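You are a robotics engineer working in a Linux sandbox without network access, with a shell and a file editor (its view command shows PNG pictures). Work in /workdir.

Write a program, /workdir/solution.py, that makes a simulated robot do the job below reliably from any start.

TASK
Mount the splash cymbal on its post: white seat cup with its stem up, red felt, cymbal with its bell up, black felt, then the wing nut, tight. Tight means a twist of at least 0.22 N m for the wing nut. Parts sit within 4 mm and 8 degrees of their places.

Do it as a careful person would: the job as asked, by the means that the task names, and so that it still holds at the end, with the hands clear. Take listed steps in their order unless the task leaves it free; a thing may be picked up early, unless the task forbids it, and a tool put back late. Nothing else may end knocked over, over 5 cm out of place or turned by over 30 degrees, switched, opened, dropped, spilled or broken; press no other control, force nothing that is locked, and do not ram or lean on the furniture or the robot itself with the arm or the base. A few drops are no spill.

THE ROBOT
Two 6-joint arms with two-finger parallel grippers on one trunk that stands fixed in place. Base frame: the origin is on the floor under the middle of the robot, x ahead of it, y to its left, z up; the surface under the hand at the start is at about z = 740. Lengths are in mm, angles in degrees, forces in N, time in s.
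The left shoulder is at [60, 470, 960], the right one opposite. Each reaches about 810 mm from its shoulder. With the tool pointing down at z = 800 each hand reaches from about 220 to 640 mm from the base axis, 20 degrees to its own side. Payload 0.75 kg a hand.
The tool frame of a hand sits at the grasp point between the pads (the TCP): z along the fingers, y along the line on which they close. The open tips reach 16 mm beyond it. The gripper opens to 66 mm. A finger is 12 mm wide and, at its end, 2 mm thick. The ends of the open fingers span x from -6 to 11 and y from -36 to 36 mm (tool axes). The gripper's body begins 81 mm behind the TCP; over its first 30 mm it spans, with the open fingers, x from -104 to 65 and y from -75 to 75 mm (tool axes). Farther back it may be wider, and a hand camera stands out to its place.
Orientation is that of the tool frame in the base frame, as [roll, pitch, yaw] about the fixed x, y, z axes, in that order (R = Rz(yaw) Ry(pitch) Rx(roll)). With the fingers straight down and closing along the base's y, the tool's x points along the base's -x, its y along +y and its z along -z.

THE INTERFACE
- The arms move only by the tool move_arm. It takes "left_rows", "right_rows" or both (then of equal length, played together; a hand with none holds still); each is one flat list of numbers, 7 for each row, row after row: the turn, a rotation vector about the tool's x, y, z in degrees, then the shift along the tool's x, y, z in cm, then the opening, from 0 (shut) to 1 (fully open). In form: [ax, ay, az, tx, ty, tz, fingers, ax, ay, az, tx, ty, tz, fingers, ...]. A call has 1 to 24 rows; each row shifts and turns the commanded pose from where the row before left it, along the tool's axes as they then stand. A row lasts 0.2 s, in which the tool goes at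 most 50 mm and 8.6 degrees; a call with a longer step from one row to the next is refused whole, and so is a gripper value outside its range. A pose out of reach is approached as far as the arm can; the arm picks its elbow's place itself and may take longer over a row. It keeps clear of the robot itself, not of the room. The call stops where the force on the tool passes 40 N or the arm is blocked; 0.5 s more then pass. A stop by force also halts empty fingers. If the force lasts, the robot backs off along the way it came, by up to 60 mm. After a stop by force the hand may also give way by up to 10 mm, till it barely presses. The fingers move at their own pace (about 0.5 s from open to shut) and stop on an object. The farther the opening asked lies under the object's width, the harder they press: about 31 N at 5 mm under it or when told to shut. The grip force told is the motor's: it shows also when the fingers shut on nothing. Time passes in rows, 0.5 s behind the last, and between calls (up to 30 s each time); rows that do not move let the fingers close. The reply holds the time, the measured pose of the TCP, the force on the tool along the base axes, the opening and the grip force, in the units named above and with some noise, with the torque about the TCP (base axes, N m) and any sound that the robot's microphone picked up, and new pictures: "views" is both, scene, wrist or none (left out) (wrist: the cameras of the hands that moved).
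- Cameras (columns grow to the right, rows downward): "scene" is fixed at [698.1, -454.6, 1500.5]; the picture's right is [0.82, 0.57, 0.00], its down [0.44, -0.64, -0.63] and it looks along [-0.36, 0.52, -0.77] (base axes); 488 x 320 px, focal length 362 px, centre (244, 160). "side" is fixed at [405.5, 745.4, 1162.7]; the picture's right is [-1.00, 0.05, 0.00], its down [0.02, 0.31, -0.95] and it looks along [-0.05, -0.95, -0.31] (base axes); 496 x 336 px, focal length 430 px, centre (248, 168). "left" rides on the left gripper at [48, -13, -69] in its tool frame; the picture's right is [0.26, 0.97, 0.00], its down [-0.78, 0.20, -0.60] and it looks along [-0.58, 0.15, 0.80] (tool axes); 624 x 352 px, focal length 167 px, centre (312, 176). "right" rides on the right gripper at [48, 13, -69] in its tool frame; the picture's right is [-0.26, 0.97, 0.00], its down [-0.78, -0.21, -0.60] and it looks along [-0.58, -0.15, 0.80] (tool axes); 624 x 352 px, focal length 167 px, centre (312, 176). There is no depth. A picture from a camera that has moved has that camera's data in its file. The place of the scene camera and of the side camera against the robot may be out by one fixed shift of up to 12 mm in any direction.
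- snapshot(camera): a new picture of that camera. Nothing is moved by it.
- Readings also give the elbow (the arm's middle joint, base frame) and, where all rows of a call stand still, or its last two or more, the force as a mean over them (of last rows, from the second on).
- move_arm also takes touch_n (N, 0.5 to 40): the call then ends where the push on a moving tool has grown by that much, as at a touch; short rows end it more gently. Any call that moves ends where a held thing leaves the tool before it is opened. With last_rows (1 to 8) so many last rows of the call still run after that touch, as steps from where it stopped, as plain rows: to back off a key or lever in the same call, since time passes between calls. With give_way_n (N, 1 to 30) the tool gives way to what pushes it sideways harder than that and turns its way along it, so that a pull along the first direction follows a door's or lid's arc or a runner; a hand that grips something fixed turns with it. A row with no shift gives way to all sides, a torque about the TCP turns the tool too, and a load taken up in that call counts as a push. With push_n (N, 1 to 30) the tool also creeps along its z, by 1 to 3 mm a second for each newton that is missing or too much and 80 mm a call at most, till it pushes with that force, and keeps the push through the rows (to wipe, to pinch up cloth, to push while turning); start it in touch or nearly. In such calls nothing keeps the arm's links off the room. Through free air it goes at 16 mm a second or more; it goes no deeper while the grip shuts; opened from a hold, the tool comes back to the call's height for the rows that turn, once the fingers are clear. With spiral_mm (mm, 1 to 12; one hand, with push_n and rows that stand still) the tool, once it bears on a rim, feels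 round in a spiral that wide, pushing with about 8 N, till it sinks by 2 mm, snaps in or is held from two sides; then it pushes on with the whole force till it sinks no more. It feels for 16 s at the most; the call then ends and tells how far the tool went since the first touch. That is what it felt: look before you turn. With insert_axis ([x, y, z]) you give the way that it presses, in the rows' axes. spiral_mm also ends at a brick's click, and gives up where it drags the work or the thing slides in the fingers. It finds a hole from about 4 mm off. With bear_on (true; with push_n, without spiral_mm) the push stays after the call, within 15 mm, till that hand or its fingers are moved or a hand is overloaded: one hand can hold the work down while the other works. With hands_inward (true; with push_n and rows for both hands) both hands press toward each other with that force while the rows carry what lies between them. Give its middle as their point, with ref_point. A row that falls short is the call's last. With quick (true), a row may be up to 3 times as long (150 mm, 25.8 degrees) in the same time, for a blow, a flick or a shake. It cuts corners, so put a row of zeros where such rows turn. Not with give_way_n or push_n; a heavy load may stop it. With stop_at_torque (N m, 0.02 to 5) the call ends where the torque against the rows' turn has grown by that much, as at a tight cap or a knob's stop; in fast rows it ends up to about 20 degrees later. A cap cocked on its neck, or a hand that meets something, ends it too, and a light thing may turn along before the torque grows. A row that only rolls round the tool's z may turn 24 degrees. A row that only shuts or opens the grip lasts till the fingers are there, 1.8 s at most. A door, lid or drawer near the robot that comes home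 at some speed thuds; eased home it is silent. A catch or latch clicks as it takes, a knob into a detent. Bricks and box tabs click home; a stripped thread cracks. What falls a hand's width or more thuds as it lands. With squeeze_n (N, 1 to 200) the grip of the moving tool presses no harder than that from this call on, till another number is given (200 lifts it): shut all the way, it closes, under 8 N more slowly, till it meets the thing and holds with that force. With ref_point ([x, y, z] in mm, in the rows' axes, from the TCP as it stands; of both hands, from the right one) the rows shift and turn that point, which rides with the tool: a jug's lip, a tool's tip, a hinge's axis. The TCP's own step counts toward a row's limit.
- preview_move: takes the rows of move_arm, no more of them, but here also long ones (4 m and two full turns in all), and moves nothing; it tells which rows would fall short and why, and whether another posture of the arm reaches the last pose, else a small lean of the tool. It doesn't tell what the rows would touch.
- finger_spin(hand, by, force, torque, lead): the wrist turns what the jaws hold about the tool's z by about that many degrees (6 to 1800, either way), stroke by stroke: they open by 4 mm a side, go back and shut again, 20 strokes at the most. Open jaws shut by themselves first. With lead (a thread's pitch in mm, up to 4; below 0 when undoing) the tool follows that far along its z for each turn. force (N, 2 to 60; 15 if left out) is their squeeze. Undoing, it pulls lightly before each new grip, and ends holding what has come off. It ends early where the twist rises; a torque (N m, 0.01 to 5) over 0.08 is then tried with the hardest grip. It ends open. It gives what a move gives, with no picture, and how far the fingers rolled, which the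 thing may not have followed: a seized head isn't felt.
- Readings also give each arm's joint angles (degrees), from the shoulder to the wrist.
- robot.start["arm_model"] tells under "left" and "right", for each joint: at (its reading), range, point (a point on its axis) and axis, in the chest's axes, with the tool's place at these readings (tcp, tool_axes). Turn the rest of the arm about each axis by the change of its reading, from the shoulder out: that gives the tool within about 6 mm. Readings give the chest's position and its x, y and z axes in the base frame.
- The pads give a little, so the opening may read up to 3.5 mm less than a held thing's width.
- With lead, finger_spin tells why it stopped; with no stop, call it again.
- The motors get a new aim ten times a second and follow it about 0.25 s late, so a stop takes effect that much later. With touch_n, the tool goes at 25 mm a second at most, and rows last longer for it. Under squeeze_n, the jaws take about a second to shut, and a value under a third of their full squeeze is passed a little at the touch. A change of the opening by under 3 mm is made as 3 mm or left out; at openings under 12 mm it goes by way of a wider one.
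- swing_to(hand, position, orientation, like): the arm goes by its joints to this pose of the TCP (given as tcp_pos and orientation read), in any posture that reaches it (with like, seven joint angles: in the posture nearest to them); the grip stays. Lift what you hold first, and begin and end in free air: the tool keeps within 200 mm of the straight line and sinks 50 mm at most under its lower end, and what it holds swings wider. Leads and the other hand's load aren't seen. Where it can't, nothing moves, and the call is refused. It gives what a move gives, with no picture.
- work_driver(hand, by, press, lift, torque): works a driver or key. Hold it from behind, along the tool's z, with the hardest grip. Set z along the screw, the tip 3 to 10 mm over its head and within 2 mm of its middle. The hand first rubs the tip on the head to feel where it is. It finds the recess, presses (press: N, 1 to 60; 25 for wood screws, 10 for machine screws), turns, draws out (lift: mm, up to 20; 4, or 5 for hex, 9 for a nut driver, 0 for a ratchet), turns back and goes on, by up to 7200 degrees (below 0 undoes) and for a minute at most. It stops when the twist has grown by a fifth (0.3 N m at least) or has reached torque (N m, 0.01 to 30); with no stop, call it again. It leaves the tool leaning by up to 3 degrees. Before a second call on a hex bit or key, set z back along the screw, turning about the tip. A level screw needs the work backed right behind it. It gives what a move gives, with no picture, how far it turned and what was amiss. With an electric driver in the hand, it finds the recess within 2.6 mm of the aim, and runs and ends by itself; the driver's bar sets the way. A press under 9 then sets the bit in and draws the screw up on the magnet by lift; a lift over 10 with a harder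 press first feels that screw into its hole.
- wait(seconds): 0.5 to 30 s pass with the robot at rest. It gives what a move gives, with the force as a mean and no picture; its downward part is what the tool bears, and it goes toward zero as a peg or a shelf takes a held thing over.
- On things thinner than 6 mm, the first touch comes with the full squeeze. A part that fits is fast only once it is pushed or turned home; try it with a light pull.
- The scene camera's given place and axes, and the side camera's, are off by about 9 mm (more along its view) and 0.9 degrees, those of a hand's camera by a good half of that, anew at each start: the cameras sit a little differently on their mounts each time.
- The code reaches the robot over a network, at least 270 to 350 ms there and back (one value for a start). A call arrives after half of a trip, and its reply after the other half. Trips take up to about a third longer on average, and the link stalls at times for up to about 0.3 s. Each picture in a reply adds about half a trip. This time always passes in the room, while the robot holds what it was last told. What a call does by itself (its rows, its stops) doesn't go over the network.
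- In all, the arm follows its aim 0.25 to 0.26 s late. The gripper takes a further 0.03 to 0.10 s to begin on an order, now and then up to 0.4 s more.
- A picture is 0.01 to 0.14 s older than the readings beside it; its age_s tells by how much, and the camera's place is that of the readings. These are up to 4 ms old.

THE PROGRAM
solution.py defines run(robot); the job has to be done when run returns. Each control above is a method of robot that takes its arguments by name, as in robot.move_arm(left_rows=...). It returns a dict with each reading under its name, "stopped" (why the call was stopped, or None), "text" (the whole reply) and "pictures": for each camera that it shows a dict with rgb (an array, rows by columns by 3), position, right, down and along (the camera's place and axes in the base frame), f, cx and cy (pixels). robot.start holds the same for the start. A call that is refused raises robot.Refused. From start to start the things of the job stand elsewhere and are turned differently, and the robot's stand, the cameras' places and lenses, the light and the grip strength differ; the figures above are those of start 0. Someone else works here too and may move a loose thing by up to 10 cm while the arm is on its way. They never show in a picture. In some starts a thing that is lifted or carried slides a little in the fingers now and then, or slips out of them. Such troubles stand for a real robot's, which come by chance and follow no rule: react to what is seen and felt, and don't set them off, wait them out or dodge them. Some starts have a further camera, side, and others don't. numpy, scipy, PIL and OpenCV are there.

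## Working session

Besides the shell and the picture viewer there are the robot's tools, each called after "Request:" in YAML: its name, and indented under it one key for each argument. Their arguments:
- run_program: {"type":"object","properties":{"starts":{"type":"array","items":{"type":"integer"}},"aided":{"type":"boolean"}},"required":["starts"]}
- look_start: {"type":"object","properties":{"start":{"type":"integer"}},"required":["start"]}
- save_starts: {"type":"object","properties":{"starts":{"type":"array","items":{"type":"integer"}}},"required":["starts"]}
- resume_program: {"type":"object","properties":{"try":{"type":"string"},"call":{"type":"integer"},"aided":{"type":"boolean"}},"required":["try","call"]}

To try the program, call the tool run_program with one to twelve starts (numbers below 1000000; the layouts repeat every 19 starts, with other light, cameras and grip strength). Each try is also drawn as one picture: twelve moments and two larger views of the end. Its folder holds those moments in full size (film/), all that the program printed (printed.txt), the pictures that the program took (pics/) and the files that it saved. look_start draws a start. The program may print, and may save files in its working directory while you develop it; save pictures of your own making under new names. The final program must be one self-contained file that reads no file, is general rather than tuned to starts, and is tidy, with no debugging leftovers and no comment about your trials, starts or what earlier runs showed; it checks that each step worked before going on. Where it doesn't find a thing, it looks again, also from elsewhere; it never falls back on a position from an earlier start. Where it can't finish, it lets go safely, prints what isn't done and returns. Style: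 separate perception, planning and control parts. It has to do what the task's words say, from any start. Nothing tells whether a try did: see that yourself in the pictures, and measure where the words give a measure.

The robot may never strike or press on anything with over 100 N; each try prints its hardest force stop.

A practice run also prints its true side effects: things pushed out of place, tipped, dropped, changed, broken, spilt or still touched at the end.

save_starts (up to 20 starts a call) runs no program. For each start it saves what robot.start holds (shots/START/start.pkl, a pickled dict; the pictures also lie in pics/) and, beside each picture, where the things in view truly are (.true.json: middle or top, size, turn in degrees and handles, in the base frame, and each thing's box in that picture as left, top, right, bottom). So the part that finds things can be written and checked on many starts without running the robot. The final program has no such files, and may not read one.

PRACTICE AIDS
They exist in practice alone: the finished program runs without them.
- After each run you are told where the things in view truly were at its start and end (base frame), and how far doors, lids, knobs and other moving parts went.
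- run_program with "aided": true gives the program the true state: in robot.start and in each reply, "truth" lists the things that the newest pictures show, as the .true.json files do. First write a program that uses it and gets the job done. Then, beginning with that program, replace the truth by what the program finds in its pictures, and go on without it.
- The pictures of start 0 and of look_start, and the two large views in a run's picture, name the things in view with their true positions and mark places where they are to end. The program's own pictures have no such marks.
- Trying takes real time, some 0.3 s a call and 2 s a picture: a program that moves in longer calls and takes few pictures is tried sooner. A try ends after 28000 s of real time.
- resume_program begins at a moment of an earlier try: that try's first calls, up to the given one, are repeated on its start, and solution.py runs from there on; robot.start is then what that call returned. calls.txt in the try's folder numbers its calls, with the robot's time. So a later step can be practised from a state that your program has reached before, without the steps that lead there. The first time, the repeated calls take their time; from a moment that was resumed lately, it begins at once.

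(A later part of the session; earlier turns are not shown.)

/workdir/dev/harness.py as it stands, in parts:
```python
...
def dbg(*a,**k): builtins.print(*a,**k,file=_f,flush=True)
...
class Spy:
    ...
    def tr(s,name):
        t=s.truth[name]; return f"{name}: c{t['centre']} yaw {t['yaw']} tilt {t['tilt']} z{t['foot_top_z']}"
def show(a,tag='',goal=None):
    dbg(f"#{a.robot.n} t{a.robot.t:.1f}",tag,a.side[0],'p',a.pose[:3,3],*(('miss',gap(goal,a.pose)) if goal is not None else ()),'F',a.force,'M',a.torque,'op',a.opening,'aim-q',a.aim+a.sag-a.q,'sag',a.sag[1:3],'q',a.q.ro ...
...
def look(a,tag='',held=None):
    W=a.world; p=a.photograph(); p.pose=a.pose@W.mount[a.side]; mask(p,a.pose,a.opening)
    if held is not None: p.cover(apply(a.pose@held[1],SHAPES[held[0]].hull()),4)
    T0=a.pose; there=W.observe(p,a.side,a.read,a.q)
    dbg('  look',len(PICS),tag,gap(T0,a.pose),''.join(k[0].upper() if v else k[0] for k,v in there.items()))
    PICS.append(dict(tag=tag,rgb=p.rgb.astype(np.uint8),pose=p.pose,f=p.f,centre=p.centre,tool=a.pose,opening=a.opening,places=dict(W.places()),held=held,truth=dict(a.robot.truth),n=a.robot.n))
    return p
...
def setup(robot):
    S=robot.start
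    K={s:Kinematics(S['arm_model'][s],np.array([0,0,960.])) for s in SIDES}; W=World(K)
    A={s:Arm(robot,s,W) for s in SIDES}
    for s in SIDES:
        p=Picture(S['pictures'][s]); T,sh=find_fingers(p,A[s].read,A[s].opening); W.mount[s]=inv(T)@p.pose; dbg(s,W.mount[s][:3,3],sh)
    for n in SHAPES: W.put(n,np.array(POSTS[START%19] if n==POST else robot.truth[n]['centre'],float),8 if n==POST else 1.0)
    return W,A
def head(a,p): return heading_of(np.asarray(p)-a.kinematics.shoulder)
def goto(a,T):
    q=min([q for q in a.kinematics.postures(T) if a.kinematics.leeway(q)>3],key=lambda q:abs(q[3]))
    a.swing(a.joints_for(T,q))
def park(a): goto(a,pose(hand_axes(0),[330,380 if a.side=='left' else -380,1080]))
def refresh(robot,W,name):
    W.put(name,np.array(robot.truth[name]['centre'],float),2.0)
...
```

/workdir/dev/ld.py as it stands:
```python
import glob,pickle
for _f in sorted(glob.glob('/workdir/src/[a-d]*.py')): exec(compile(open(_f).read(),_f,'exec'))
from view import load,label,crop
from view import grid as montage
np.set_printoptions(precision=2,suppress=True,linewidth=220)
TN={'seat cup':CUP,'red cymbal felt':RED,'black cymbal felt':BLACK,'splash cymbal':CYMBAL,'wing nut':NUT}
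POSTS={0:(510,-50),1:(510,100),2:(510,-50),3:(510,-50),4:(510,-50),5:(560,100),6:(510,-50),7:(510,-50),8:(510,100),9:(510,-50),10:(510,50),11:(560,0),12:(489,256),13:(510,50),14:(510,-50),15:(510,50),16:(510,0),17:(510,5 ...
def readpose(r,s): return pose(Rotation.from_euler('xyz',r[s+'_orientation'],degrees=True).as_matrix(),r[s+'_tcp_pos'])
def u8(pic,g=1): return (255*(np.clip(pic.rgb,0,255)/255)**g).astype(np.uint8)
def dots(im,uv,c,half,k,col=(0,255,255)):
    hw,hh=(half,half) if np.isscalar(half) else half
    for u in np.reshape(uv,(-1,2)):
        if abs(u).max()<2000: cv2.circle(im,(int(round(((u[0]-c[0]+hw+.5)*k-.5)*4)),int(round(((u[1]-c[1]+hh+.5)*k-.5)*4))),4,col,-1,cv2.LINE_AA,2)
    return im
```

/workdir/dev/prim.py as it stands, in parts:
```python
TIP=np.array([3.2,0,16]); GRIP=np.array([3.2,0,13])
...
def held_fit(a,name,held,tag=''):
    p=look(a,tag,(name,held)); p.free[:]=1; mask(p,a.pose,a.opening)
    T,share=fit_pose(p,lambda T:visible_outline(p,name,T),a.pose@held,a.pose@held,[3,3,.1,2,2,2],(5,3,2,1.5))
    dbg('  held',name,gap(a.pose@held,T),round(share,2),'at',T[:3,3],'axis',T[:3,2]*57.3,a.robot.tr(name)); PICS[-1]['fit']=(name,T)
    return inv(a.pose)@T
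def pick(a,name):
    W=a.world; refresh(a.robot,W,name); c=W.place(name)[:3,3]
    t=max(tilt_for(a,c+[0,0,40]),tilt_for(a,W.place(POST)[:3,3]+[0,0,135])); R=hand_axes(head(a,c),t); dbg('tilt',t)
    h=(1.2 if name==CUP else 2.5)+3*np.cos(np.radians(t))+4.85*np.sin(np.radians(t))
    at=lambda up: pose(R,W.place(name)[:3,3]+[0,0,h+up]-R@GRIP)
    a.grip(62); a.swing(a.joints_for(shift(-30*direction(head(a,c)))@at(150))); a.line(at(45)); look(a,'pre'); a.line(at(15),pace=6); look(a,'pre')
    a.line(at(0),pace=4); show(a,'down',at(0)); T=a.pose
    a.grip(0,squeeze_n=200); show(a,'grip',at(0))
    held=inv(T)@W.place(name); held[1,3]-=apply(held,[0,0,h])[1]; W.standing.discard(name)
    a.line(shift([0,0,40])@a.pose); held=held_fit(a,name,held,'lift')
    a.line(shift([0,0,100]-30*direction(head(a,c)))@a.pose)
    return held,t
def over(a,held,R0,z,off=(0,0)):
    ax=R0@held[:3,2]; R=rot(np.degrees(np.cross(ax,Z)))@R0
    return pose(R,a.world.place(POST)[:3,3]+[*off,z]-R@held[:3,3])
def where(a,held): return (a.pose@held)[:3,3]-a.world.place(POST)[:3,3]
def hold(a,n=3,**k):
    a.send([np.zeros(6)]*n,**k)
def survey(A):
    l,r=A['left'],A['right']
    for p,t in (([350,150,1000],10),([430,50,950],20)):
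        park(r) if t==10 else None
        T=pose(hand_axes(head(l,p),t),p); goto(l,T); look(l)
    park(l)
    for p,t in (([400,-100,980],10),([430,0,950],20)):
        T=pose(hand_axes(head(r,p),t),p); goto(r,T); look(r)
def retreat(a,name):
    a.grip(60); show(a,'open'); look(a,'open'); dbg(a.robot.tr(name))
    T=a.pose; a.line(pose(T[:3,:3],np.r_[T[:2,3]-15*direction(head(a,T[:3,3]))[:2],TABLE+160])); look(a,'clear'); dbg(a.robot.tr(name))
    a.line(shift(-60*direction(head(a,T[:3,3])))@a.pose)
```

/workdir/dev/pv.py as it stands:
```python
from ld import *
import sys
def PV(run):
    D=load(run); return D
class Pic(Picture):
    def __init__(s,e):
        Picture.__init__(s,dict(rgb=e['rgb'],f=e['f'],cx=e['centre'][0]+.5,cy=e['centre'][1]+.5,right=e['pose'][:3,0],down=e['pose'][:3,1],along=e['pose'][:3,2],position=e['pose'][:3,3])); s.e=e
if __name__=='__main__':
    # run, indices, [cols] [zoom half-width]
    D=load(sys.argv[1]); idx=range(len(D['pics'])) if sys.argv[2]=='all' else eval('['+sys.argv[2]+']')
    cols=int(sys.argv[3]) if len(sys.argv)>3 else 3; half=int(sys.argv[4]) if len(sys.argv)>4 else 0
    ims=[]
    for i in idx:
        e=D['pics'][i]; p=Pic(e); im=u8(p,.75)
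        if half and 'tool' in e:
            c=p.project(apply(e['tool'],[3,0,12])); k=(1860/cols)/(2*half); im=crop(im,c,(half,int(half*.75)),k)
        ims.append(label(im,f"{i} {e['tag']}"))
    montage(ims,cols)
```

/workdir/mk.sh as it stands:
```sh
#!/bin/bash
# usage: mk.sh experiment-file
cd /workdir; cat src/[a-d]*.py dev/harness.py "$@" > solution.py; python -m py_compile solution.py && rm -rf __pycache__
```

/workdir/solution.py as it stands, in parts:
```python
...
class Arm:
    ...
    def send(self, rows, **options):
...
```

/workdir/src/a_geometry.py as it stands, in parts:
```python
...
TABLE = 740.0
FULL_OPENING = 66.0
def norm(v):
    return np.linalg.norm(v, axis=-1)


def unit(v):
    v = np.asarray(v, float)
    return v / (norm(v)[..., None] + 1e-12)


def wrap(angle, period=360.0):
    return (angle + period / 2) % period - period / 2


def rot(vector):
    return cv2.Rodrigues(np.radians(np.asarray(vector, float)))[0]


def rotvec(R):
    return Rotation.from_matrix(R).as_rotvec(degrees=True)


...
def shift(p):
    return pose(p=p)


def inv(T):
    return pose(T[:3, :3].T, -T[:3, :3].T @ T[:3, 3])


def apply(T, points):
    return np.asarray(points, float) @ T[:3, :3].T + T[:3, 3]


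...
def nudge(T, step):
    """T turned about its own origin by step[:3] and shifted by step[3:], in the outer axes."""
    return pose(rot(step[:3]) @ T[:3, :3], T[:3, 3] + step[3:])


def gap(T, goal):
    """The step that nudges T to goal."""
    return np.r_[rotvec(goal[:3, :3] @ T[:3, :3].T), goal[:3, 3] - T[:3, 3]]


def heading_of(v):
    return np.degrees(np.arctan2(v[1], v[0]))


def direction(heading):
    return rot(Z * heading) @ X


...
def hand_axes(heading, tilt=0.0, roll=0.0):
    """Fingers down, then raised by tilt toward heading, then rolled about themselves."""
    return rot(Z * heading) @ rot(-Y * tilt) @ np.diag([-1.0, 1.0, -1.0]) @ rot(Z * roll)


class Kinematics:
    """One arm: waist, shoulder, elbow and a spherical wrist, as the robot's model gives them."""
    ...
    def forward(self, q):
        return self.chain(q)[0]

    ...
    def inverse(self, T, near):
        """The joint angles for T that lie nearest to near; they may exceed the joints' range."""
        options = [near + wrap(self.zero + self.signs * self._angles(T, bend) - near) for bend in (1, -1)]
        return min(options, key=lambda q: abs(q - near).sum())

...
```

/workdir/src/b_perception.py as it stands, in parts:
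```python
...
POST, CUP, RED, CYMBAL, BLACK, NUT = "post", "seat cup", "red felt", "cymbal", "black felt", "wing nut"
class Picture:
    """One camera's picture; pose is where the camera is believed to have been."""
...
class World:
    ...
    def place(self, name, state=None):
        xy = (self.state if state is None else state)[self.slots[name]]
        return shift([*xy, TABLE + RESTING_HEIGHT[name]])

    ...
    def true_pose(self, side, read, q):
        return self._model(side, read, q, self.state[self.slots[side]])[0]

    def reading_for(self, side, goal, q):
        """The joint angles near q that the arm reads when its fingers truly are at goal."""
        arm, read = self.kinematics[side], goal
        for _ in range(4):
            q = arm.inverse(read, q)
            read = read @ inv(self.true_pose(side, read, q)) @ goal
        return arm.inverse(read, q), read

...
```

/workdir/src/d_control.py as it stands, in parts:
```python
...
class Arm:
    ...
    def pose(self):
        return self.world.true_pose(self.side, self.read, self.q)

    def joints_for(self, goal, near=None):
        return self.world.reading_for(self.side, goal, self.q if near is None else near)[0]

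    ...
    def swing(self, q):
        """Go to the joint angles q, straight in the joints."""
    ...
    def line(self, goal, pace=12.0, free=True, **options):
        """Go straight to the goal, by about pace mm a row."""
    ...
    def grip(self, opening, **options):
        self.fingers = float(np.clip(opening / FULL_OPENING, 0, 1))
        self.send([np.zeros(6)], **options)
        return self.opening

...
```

View /workdir/v/a.png

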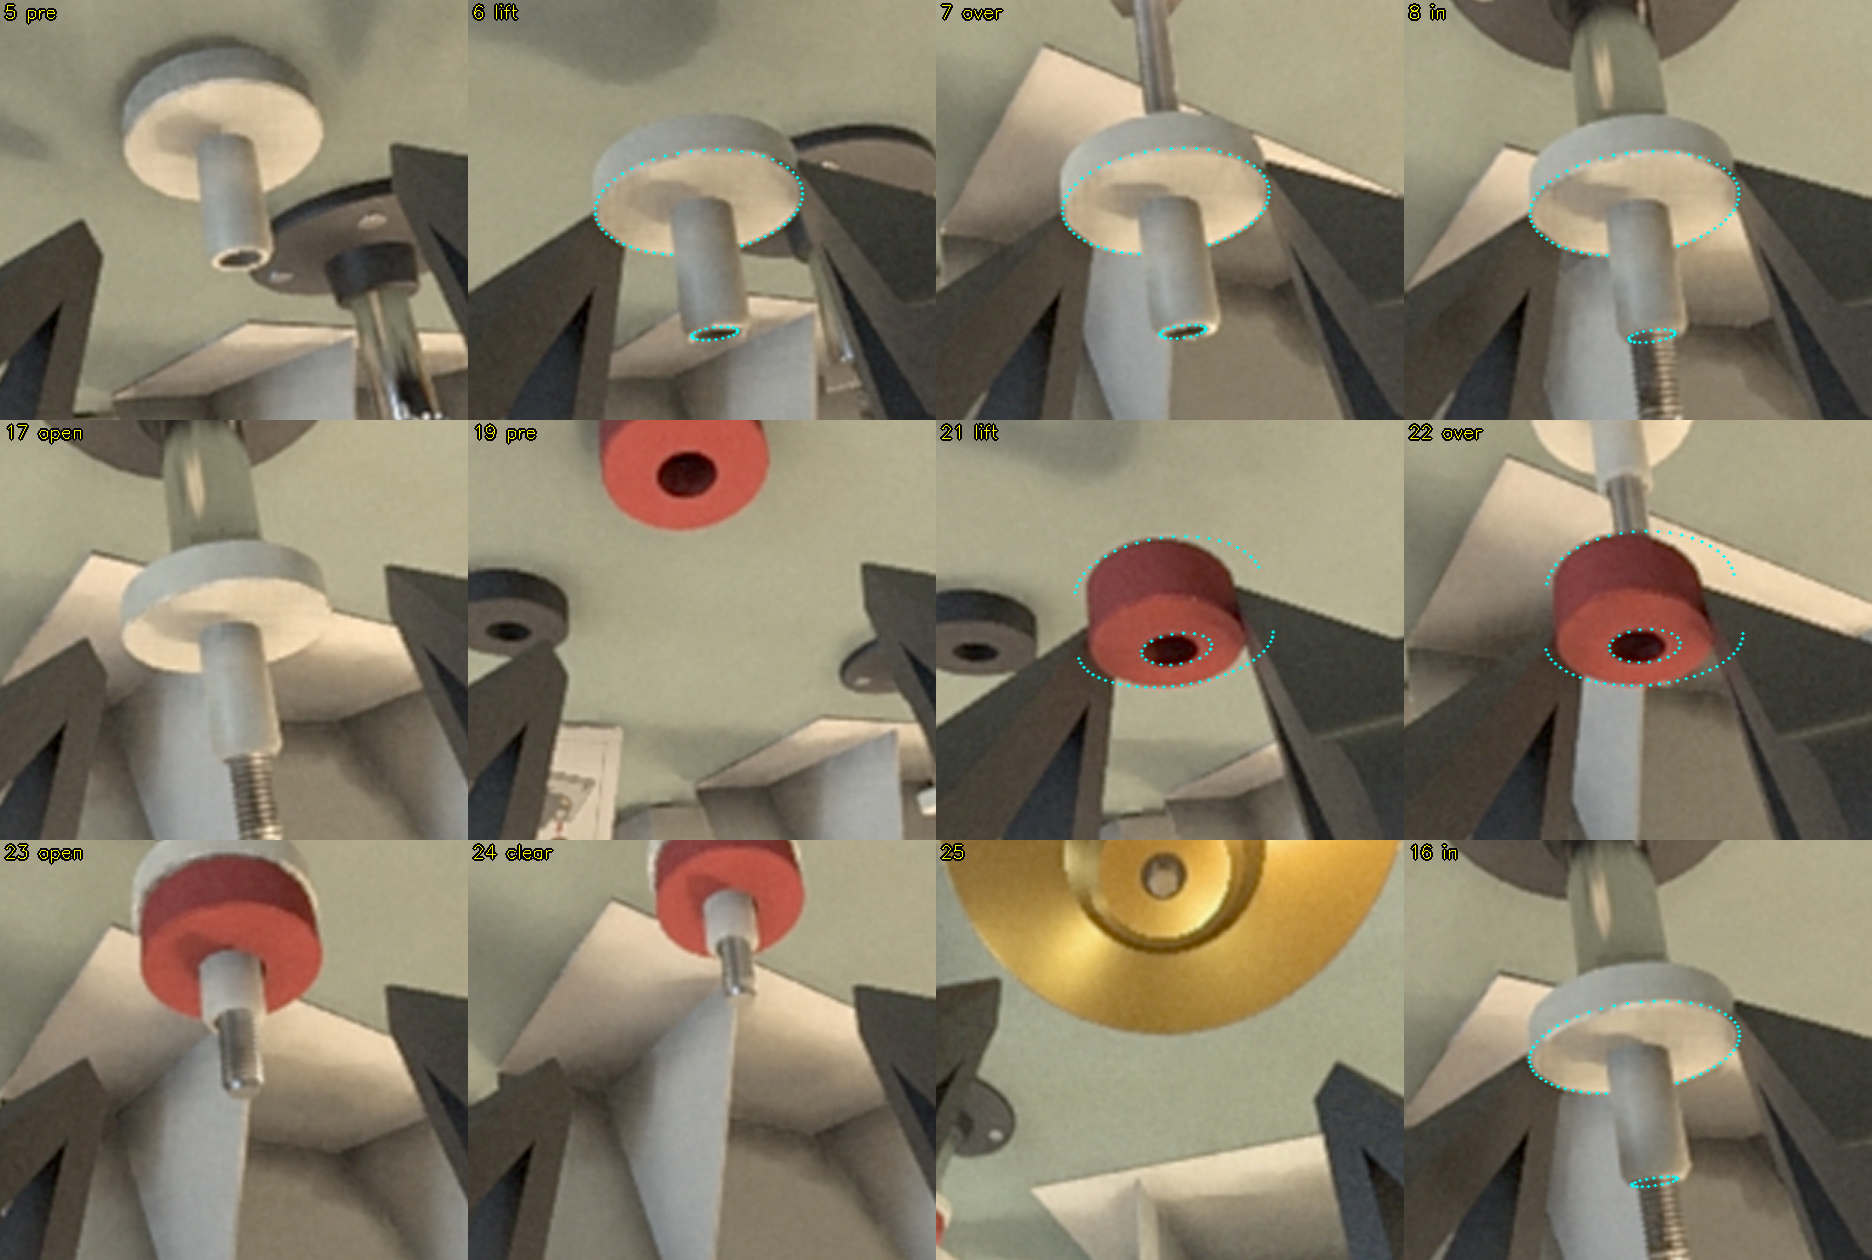

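View /workdir/v/b.png

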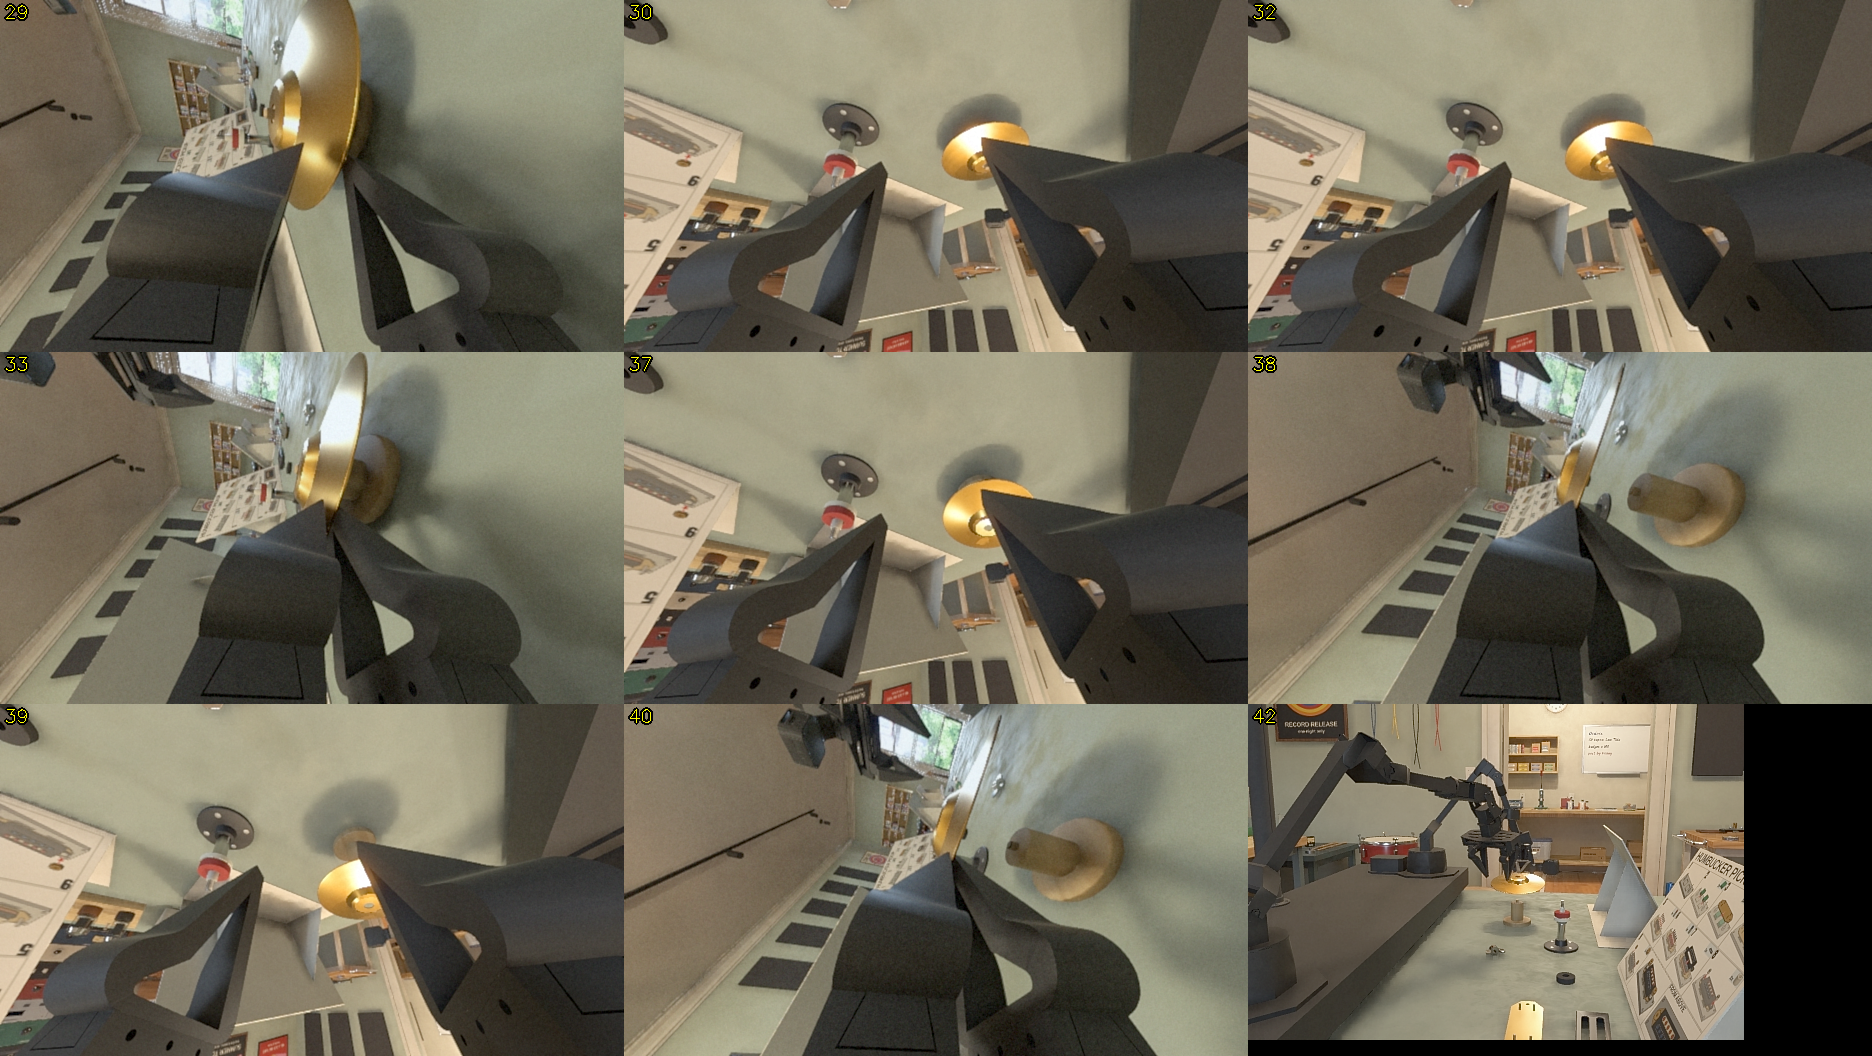

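```bash
cd /workdir; cat >> dev/prim.py <<'E'
def nut_truth(robot):
    t=robot.truth[NUT]; c=np.array(t['centre'],float)
    if t['tilt']>45:
        z=direction(t['yaw']-90); x=direction(t['yaw']); c[2]=TABLE+10.5
        return pose(np.c_[x,np.cross(z,x),z],c-12.5*z)
    return pose(rot(Z*t['yaw']),c-12.5*Z)
def gpose(R,p,G=GRIP): return pose(R,p-R@G)
def up(T,h): return shift([0,0,h])@T
def stand_up(a,spot,h2,a1=35,a2=48):
    robot=a.robot; N=nut_truth(robot); G=np.array([3.2,0,11])
    T=gpose(hand_axes(heading_of(-N[:3,2]),a1,180),apply(N,[0,0,20.5]),G)
    a.grip(64); goto(a,up(T,150)); a.line(up(T,50)); look(a,'nut'); a.line(up(T,20),pace=6); look(a,'nut')
    a.line(T,pace=4); show(a,'down',T); a.grip(0,squeeze_n=200); show(a,'grip'); look(a,'grip'); dbg(robot.tr(NUT))
    held=inv(a.pose)@N
    a.line(up(T,150)); look(a,'lift'); dbg(robot.tr(NUT))
    T=gpose(hand_axes(h2,a2,0),np.r_[spot,TABLE+21.5],G)
    goto(a,up(T,120)); a.line(up(T,20)); look(a,'pre'); dbg(robot.tr(NUT))
    a.line(T,pace=3); show(a,'set',T); look(a,'set'); dbg(robot.tr(NUT))
    a.grip(64); look(a,'open'); dbg(robot.tr(NUT)); a.line(up(T,50)); look(a,'clear'); dbg(robot.tr(NUT)); a.line(up(T,130))
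def take_nut(a,tilt,h):
    robot=a.robot; N=nut_truth(robot); h=h+wrap(heading_of(N[:3,0])-h,180)
    T=gpose(hand_axes(h,tilt),apply(N,[0,0,8]))
    a.grip(45); goto(a,up(T,130)); a.line(up(T,30)); look(a,'nut2')
    a.line(T,pace=4); show(a,'down',T); held=inv(a.pose)@N; held[1,3]-=apply(held,[0,0,8])[1]
    a.grip(0,squeeze_n=200); show(a,'grip'); look(a,'grip'); dbg(robot.tr(NUT))
    a.line(up(T,160)); look(a,'lift'); dbg(robot.tr(NUT),(a.pose@held)[:3,3])
    return held
E
cat > dev/e8.py <<'E'
def experiment(robot):
    W,A=setup(robot); l,r=A['left'],A['right']; survey(A); a=r
    stand_up(a,[400,-60],100)
    held=take_nut(a,38,10)
    P=W.place(POST)[:3,3]; h=head(a,P)
    R=lambda d: hand_axes(h+d,38)
    a.swing(a.joints_for(over(a,held,R(32),150)))
    a.line(over(a,held,R(32),130),pace=6); look(a,'over'); dbg(robot.tr(NUT),where(a,held))
    a.line(over(a,held,R(32),121),pace=3); show(a,'near'); dbg('   w',where(a,held))
    a.line(over(a,held,R(32),114),pace=2,free=False); show(a,'touch'); dbg('   w',where(a,held)); look(a,'touch'); dbg(robot.tr(NUT))
    aim=a.aim.copy()
    hold(a,8,push_n=5,spiral_mm=4,insert_axis=(a.pose[:3,:3].T@-Z).tolist()); a.aim=a.q.copy(); show(a,'spiral'); dbg('   w',where(a,held)); look(a,'spiral'); dbg(robot.tr(NUT))
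    w=where(a,held)
    for d in (16,0,-16,-32):
        a.line(over(a,held,R(d),w[2]-2,w[:2]),pace=8,free=False); show(a,'turn'); dbg('   w',where(a,held)); look(a,'turn'); dbg(robot.tr(NUT))
    a.line(up(a.pose,6),pace=2,free=False); show(a,'pull'); dbg('   w',where(a,held)); look(a,'pull'); dbg(robot.tr(NUT))
    a.line(over(a,held,R(-32),w[2]-1,w[:2]),pace=2,free=False); show(a,'back'); dbg('   w',where(a,held))
    a.grip(60); look(a,'open'); dbg(robot.tr(NUT))
    a.line(up(a.pose,30)); look(a,'clear'); dbg(robot.tr(NUT))
E
./mk.sh dev/prim.py dev/e8.py; cat > d.sh <<'E'
#!/bin/bash
# compact dev log of the newest run (or the given one)
r=${1:-$(ls -d /workdir/runs/* | tail -1)}; sed 's/ sag .*//; s/  */ /g; s/\[ /[/g; s/ \]/]/g; s/\.0,/,/g; s/\.0\]/]/g' $r/dev.txt | grep -v '^ look'
E
chmod +x d.sh
```

```text
(no output)
```

Request:
run_program:
  starts: [10]
  aided: true

```text
start 10: the program ran to its end; ended at 113 s after 63 calls; force stops 0; side effects: none; picture: runs/012_start10/film.png
truly, at the start (base frame, mm): seat cup middle [475.0, -29.0, 756.0], turned -168.0 degrees; red cymbal felt middle [437.0, -123.0, 746.0], turned 44.0 degrees; splash cymbal middle [386.0, 237.0, 794.0], turned -105.0 degrees; black cymbal felt middle [518.0, -148.0, 746.0], turned -63.0 degrees; wing nut middle [357.0, -26.0, 750.0], turned 26.0 degrees; cymbal rest middle [386.0, 237.0, 775.0], turned -105.0 degrees; brass base plate middle [450.0, -365.0, 761.0], turned -90.0 degrees; pickup cover middle [555.0, -365.0, 748.0], turned -93.0 degrees
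truly, at the end (base frame, mm): seat cup middle [475.0, -29.0, 756.0], turned -168.0 degrees; red cymbal felt middle [437.0, -123.0, 746.0], turned 44.0 degrees; splash cymbal middle [386.0, 237.0, 794.0], turned -105.0 degrees; black cymbal felt middle [518.0, -148.0, 746.0], turned -63.0 degrees; wing nut middle [445.0, 26.0, 750.0], turned -81.0 degrees; cymbal rest middle [386.0, 237.0, 775.0], turned -105.0 degrees; amplifier leaflet middle [696.0, 270.0, 873.0], turned 90.0 degrees; pickup leaflet middle [724.0, -280.0, 873.0], turned -90.0 degrees; power tube middle [915.0, -27.0, 794.0], turned 90.0 degrees; brass base plate middle [450.0, -365.0, 761.0], turned -90.0 degrees; pickup cover middle [555.0, -365.0, 748.0], turned -93.0 degrees
```

```bash
cd /workdir; ./d.sh; cd dev; python pv.py $(ls ../runs | tail -1) '*range(5,25)' 5 70
```

```text
left [48.99 -19.99 -68.86] 0.9782608695652174
right [51.6 16.57 -71.42] 0.9456521739130435
#17 t24.3 down r p [362.46 -41.14 757.75] miss [0.1 0.42 0.04 -1.96 0.08 0.07] F [0.7 0.2 1.9] M [-0.02 0.08 0.06] op 66.1 aim-q [0.07 1.01 0.28 0.06 -0.29 -0.2]
#18 t26.1 grip r p [362.46 -41.24 757.44] F [0. -0.7 4.] M [0.05 -0.01 0.01] op 45.8 aim-q [0.09 0.96 0.3 0.06 -0.33 -0.25]
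wing nut: c[356, -26, 750] yaw 24.0 tilt 91 z[740, 761]
wing nut: c[358, -27, 897] yaw 24.0 tilt 90 z[887, 908]
wing nut: c[402, -64, 765] yaw -170.0 tilt 8 z[750, 780]
#25 t40.4 set r p [400.78 -66.04 772.83] miss [0.06 0.58 0.11 -0.27 -0.1 1.59] F [-2.4 -3.9 7.5] M [0. 0.1 0.08] op 45.8 aim-q [0.17 1.02 0.6 0.4 -0.45 -0.57]
wing nut: c[401, -63, 754] yaw -170.0 tilt 8 z[739, 769]
wing nut: c[400, -65, 753] yaw -173.0 tilt 0 z[740, 765]
wing nut: c[400, -65, 753] yaw -173.0 tilt 0 z[740, 765]
#36 t58.5 down r p [394.44 -65.27 759.98] miss [-0.08 0.07 -0.27 -0.12 0.4 -0.73] F [-1.5 -2.3 1.1] M [-0.06 -0.01 -0.03] op 44.7 aim-q [-0.2 0.92 -0.23 -0.36 -0.31 0.31]
#37 t59.8 grip r p [395.27 -64.46 760.27] F [-2.4 -2.7 1.2] M [-0.09 -0.02 -0.02] op 20.0 aim-q [-0.12 0.92 -0.27 0.22 0.02 0.2]
wing nut: c[401, -64, 753] yaw -172.0 tilt 0 z[740, 766]
wing nut: c[400, -67, 907] yaw -172.0 tilt 0 z[894, 920] [400.09 -65.58 897.37]
wing nut: c[511, 47, 874] yaw -99.0 tilt 1 z[861, 887] [1.07 -1.35 124.96]
#44 t71.2 near r p [509.44 45.54 880.7] F [5.9 4.5 2.3] M [-0.08 0.07 0.07] op 20.0 aim-q [0.15 -1.13 0.64 0.19 -0.42 -0.34]
 w [0.02 0.32 121.21]
#45 t72.9 touch r p [509.24 46.96 878.52] F [4.3 2.3 -0.4] M [-0.1 0.08 0.07] op 20.0 aim-q [0.03 -0.58 0.37 0. -0.01 -0.18]
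 w [0.01 1.9 119.09]
wing nut: c[511, 49, 868] yaw -99.0 tilt 1 z[855, 881]
 # 47 move_arm None ['the right tool went since the first touch: [-0.8, -0.7, -0.5]']
#47 t91.6 spiral r p [507.9 46.43 873.71] F [1.8 2.2 3.2] M [0.1 -0.14 -0.08] op 20.0 aim-q [-0.02 0.85 1.17 0.11 -0.51 -0.34]
 w [-0.64 2.71 114.77]
wing nut: c[510, 50, 864] yaw -101.0 tilt 1 z[851, 877]
#49 t94.5 turn r p [507.73 48.58 875.39] F [5.1 2.5 -0.7] M [0.07 0.02 0.07] op 20.0 aim-q [0.09 -1.03 0.61 0.05 -0.94 0.27]
 w [-0.12 2.87 115.9]
wing nut: c[510, 51, 866] yaw -115.0 tilt 4 z[851, 880]
#51 t97.5 turn r p [506.96 48.86 875.32] F [6.7 4.9 -2.6] M [0.11 -0.15 -0.01] op 20.0 aim-q [0.06 -1.11 1.31 0.25 -1.27 0.28]
 w [0.46 2.23 115.82]
wing nut: c[510, 51, 866] yaw -131.0 tilt 5 z[851, 880]
#53 t100.4 turn r p [503.3 53.09 880.04] F [-3.2 -4.3 1.] M [0.03 -0.02 -0.01] op 20.0 aim-q [-0.27 1.19 0.77 -0.19 -0.97 0.31]
 w [-2.16 5.48 120.58]
wing nut: c[507, 54, 871] yaw -147.0 tilt 4 z[856, 885]
#55 t103.4 turn r p [501.66 54.03 880.37] F [-3.8 -5.5 1.1] M [0.07 -0.08 0.05] op 20.0 aim-q [-0.28 1.24 0.77 -0.42 -1.02 0.58]
 w [-3.19 5.03 120.9]
wing nut: c[506, 54, 871] yaw -163.0 tilt 4 z[856, 885]
#57 t105.9 pull r p [499.99 54.06 888.62] F [2.7 3.9 -0.5] M [0. 0.12 -0.08] op 20.0 aim-q [-0.3 -0.24 0.88 -0.22 -1.27 0.38]
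 w [-5. 4.91 129.1]
wing nut: c[505, 54, 879] yaw -163.0 tilt 4 z[864, 894]
#59 t109.2 back r p [500.92 54.68 880.23] F [1.9 4.6 9.1] M [-0.2 0. -0.04] op 20.0 aim-q [-0.73 1.05 0.69 0.43 -0.75 0.24]
 w [-3.72 5.61 120.81]
 # 60 move_arm None ['heard: thud']
wing nut: c[445, 24, 751] yaw -81.0 tilt 90 z[738, 764]
wing nut: c[445, 26, 750] yaw -81.0 tilt 90 z[740, 761]
```

```bash
cd /workdir; cat > src/d_control.py <<'E'


# ======================================================================================
# Control
# ======================================================================================

class Arm:
    """Moves one arm. Goals are true poses of the fingers; the joints' sag and friction are allowed for."""

    FRICTION = np.array([0.13, 1.15, 0.35, 0.2, 0.25, 0.25])

    def __init__(self, robot, side, world):
        self.robot, self.side, self.world = robot, side, world
        self.kinematics = world.kinematics[side]
        self._note(robot.start)
        self.camera_as_read = inv(self.read) @ Picture(robot.start["pictures"][side]).pose
        self.sag = np.array([0, 1.4, 0.3, 0, 0, 0])
        self.aim = self.q - self.sag
        self.fingers = 1.0

    def _note(self, reply):
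        value = lambda key: np.array(reply[f"{self.side}_{key}"], float)
        self.read = pose(Rotation.from_euler("xyz", value("orientation"), degrees=True).as_matrix(), value("tcp_pos"))
        self.q = self.kinematics.inverse(self.read, value("joint angles")[Kinematics.JOINTS])
        self.opening = float(value("opening"))
        self.force, self.torque = value("contact_force"), value("ft_torque")
        self.stopped = reply.get("stopped")

    @property
    def pose(self):
        return self.world.true_pose(self.side, self.read, self.q)

    def joints_for(self, goal, near=None):
        return self.world.reading_for(self.side, goal, self.q if near is None else near)[0]

    def _send(self, rows, **options):
        """Play rows of turn and shift; False if the robot stopped them."""
        for first in range(0, len(rows), 24):
            flat = [float(x) for row in rows[first:first + 24] for x in (*row, self.fingers)]
            self._note(self.robot.move_arm(**{f"{self.side}_rows": flat}, views="none", **options))
            if self.stopped:
                self.aim = self.q.copy()
                return False
        return True

    def _play(self, aims, **options):
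        """Command these joint angles one after another."""
        rows, last = [], self.kinematics.forward(self.aim)
        for aim in aims:
            T = self.kinematics.forward(aim)
            turn, move = rotvec(last[:3, :3].T @ T[:3, :3]), apply(inv(last), T[:3, 3])
            count = int(max(norm(move) / 48, norm(turn) / 8.4)) + 1
            rows += [np.r_[turn / count, rot(-turn * i / count) @ move / count / 10] for i in range(count)]
            last = T
        self.aim = aims[-1]
        return self._send(rows, **options)

    def _command(self, aim):
        T, self.aim = self.kinematics.forward(aim), aim
        self._note(self.robot.swing_to(
            hand=self.side, position=T[:3, 3].tolist(), like=np.insert(aim, 2, 0).tolist(),
            orientation=Rotation.from_matrix(T[:3, :3]).as_euler("xyz", degrees=True).tolist()))

    def _learn_sag(self, travel):
        surprise = self.q - self.aim - self.sag + self.FRICTION * np.sign(travel)
        self.sag += 0.5 * (abs(travel) > 0.5) * np.clip(surprise, -0.5, 0.5)

    def relax(self):
        """Stay here and press on nothing."""
        self._command(self.q - self.sag)

    def swing(self, q):
        """Go to the joint angles q, straight in the joints."""
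        travel = q - self.q
        self._command(q - self.sag + self.FRICTION * np.tanh(travel / 0.1))
        self._learn_sag(travel)

    def follow(self, poses, free=True, **options):
        """Pass through the poses, a row for each; free means that nothing will be touched."""
        path = [self.q]
        for T in poses:
            path.append(self.joints_for(T, path[-1]))
        slack, aims = np.clip(self.aim + self.sag - self.q, -self.FRICTION, self.FRICTION), []
        for before, q in zip(path, path[1:]):
            slack = np.clip(slack + self.FRICTION * (q - before) / 0.06, -self.FRICTION, self.FRICTION)
            aims.append(q - self.sag + slack)
        arrived = self._play(aims, **options)
        if arrived and free:
            self._learn_sag((abs(slack) == self.FRICTION) * np.sign(slack) * abs(path[-1] - path[0]))
        return arrived

    def line(self, goal, pace=12.0, **options):
        """Go straight to the goal, by about pace mm a row."""
        start, step = self.pose, gap(self.pose, goal)
        count = int(max(norm(step[3:]), 3 * norm(step[:3])) / pace) + 1
        return self.follow([nudge(start, step * (i + 1) / count) for i in range(count)], **options)

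    def settle(self, goal, tolerance=1.0, tries=3):
        for _ in range(tries):
            if norm(gap(self.pose, goal)[3:]) < tolerance:
                break
            self.line(goal)

    def seek(self, push, width):
        """Press down and feel round for a hole."""
        self._send([np.zeros(6)] * 4, push_n=push, spiral_mm=width, insert_axis=(-self.pose[2, :3]).tolist())
        self.relax()

    def roll(self, angle, pace=24.0, **options):
        """Turn the last joint alone, clockwise as seen along the fingers."""
        count = int(np.ceil(abs(angle) / pace))
        self.aim = self.aim + self.kinematics.signs * [0, 0, 0, 0, 0, angle]
        return self._send([[0, 0, angle / count, 0, 0, 0]] * count, **options)

    def grip(self, opening, **options):
        self.fingers = float(np.clip(opening / FULL_OPENING, 0, 1))
        self._send([np.zeros(6)], **options)
        return self.opening

    def photograph(self):
        """A picture from the hand; the readings are brought up to date with it."""
        picture = Picture(self.robot.snapshot(camera=self.side)["pictures"][self.side])
        self.read = picture.pose @ inv(self.camera_as_read)
        self.q = self.kinematics.inverse(self.read, self.q)
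        return picture
E
python - <<'E'
s=open('dev/prim.py').read()
s=s.replace("a.grip(0,squeeze_n=200); show(a,'grip',at(0))","a.grip(0,squeeze_n=200 if name==CUP else 4); show(a,'grip',at(0))")
s=s.replace("def hold(a,n=3,**k):\n    a.send([np.zeros(6)]*n,**k)\n","")
s=s.replace("    a.line(at(0),pace=4); show(a,'down',at(0)); T=a.pose","    a.line(at(0),pace=4,free=False); show(a,'down',at(0)); T=a.pose")
s=s.replace("a.line(T,pace=3); show(a,'set',T)","a.line(T,pace=3,free=False); show(a,'set',T)")
s+='''
def mount_ring(a,name,seat):
    W=a.world; held,t=pick(a,name); R0=hand_axes(head(a,W.place(POST)[:3,3]),t)
    a.swing(a.joints_for(over(a,held,R0,150))); a.line(over(a,held,R0,132),pace=6); held=held_fit(a,name,held,'over')
    a.line(over(a,held,R0,122),pace=3); show(a,'near'); dbg('   w',where(a,held))
    for z in ((114,) if name==CUP else (107,))+(98,seat+1):
        a.line(over(a,held,R0,z),pace=3,free=False); show(a,'down'); dbg('   w',where(a,held))
        if where(a,held)[2]>z+2.5:
            if name==CUP: a.seek(5,4); show(a,'spiral'); dbg('   w',where(a,held))
            break
    retreat(a,name)
def cymbal_truth(robot,a):
    t=robot.truth[CYMBAL]; f=unit(np.r_[a.pose[:2,2],0]); R=rot(np.cross(Z,f)*t['tilt'])
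    return pose(R,np.array(t['centre'])-10*R[:,2])
def mount_cymbal(l,r,depth=45):
    robot=l.robot; W=l.world; refresh(robot,W,CYMBAL)
    c=W.place(CYMBAL)[:3,3]; T=pose(hand_axes(head(l,c),10),c+[0,0,120]); goto(l,T); look(l)
    d=direction(-90)
    def at(rad,z,pitch=21):
        R=hand_axes(-90,90-pitch,-90); return pose(R,np.r_[W.place(CYMBAL)[:2,3],TABLE+z]-rad*d-R@TIP)
    l.grip(32)
    goto(l,at(110,160)); l.line(at(100,70)); look(l)
    l.line(at(88,48),pace=5); show(l,'pre',at(88,48)); look(l)
    l.line(at(depth,47.5),pace=5); show(l,'in',at(depth,47.5)); look(l); dbg(robot.tr(CYMBAL))
    W.standing.discard(CYMBAL)
    l.grip(0,squeeze_n=8); show(l,'grip'); look(l,'cg'); dbg(robot.tr(CYMBAL))
    l.line(at(depth,68,8),pace=3,free=False); show(l,'lift'); look(l,'cl'); dbg(robot.tr(CYMBAL))
    l.grip(0,squeeze_n=200); show(l,'grip'); look(l,'cl'); dbg(robot.tr(CYMBAL))
    l.line(at(depth,160,0),pace=6); show(l,'lift'); look(l,'cl'); dbg(robot.tr(CYMBAL)); held=inv(l.pose)@cymbal_truth(robot,l); dbg(held[:3,3])
    P=W.place(POST)[:3,3]; h=-70
    def on(z,off=(0,0)):
        R=hand_axes(h,90,-90); return pose(R,P+[*off,z]-R@apply(held,[0,0,19]))
    hole=lambda: apply(l.pose@held,[0,0,19])-P
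    l.line(on(160),pace=15); l.line(on(128),pace=6); look(l,'co'); dbg(robot.tr(CYMBAL)); held=inv(l.pose)@cymbal_truth(robot,l); dbg(held[:3,3],hole())
    goto(r,pose(hand_axes(head(r,P),25),P+[0,0,150]-110*direction(head(r,P)))); look(r,'cr')
    for z in (121,108,100,94):
        l.line(on(z),pace=3,free=z>105); show(l,'down'); dbg('   w',hole()); look(l,'cd'); look(r,'cr'); dbg(robot.tr(CYMBAL))
    l.grip(48); show(l,'open'); look(r,'cr'); dbg(robot.tr(CYMBAL))
    l.line(shift(-50*direction(h))@l.pose,pace=6); look(r,'cr'); dbg(robot.tr(CYMBAL)); look(l,'cl')
    l.line(up(l.pose,120)); park(l)
'''
open('dev/prim.py','w').write(s)
E
cat > dev/e9.py <<'E'
def experiment(robot):
    W,A=setup(robot); l,r=A['left'],A['right']; survey(A); a=r
    mount_ring(r,CUP,70); mount_ring(r,RED,77.5)
    mount_cymbal(l,r)
    r.line(up(r.pose,60)); mount_ring(r,BLACK,91)
    stand_up(a,[400,-60],100)
    held=take_nut(a,31,10)
    P=W.place(POST)[:3,3]; h=head(a,P); R=hand_axes(h,31)
    a.swing(a.joints_for(over(a,held,R,150)))
    a.line(over(a,held,R,130),pace=6); look(a,'over'); dbg(robot.tr(NUT),where(a,held))
    a.line(over(a,held,R,121),pace=3); show(a,'near'); dbg('   w',where(a,held))
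    a.line(over(a,held,R,113),pace=2,free=False); show(a,'touch'); dbg('   w',where(a,held)); look(a,'touch'); dbg(robot.tr(NUT))
    a.seek(5,4); show(a,'spiral'); dbg('   w',where(a,held)); look(a,'spiral'); dbg(robot.tr(NUT))
    a.grip(34); look(a,'open'); dbg(robot.tr(NUT))
    fork=lambda z,rho: pose(R@rot(Z*rho),P+[0,0,z+11]-R@[0,0,16])
    z=robot.truth[NUT]['centre'][2]-12.5-TABLE
    a.line(fork(z,0),pace=3); show(a,'fork',fork(z,0)); look(a,'fork'); dbg(robot.tr(NUT))
    for i in range(30):
        ok=a.roll(140 if i==0 else 242,pace=15,stop_at_torque=0.25); show(a,'stroke %d'%i); 
        if i<3 or not ok: look(a,'end'); dbg(robot.tr(NUT))
        a.grip(66); look(a,'op'); dbg(robot.tr(NUT))
        if not ok: break
        a.roll(-242); z=robot.truth[NUT]['centre'][2]-12.5-TABLE
        if z<80: break
        a.line(fork(z,-102),pace=3); a.grip(34)
    a.line(up(a.pose,50)); look(a,'clear'); dbg(robot.tr(NUT))
E
./mk.sh dev/prim.py dev/e9.py
```

```text
(no output)
```

Request:
run_program:
  starts: [10]
  aided: true

```text
start 10: the program ran to its end; ended at 349 s after 206 calls; force stops 0; side effects: none; picture: runs/013_start10/film.png
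truly, at the start (base frame, mm): seat cup middle [475.0, -29.0, 756.0], turned -168.0 degrees; red cymbal felt middle [437.0, -123.0, 746.0], turned 44.0 degrees; splash cymbal middle [386.0, 237.0, 794.0], turned -105.0 degrees; black cymbal felt middle [518.0, -148.0, 746.0], turned -63.0 degrees; wing nut middle [357.0, -26.0, 750.0], turned 26.0 degrees; cymbal rest middle [386.0, 237.0, 775.0], turned -105.0 degrees; brass base plate middle [450.0, -365.0, 761.0], turned -90.0 degrees; pickup cover middle [555.0, -365.0, 748.0], turned -93.0 degrees
truly, at the end (base frame, mm): seat cup middle [510.0, 50.0, 826.0], turned -164.0 degrees; red cymbal felt middle [435.0, -120.0, 746.0], turned 43.0 degrees; splash cymbal middle [510.0, 50.0, 810.0], turned -84.0 degrees; black cymbal felt middle [484.0, -74.0, 746.0], turned -65.0 degrees; wing nut middle [510.0, 50.0, 861.0], turned 70.0 degrees; cymbal rest middle [387.0, 237.0, 775.0], turned -105.0 degrees; amplifier leaflet middle [696.0, 270.0, 873.0], turned 90.0 degrees; pickup leaflet middle [724.0, -280.0, 873.0], turned -90.0 degrees; power tube middle [915.0, -27.0, 794.0], turned 90.0 degrees; rectifier tube middle [915.0, -85.0, 788.0], turned 90.0 degrees; pickup cover middle [555.0, -365.0, 748.0], turned -93.0 degrees; brass base plate middle [450.0, -365.0, 761.0], turned -90.0 degrees
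```

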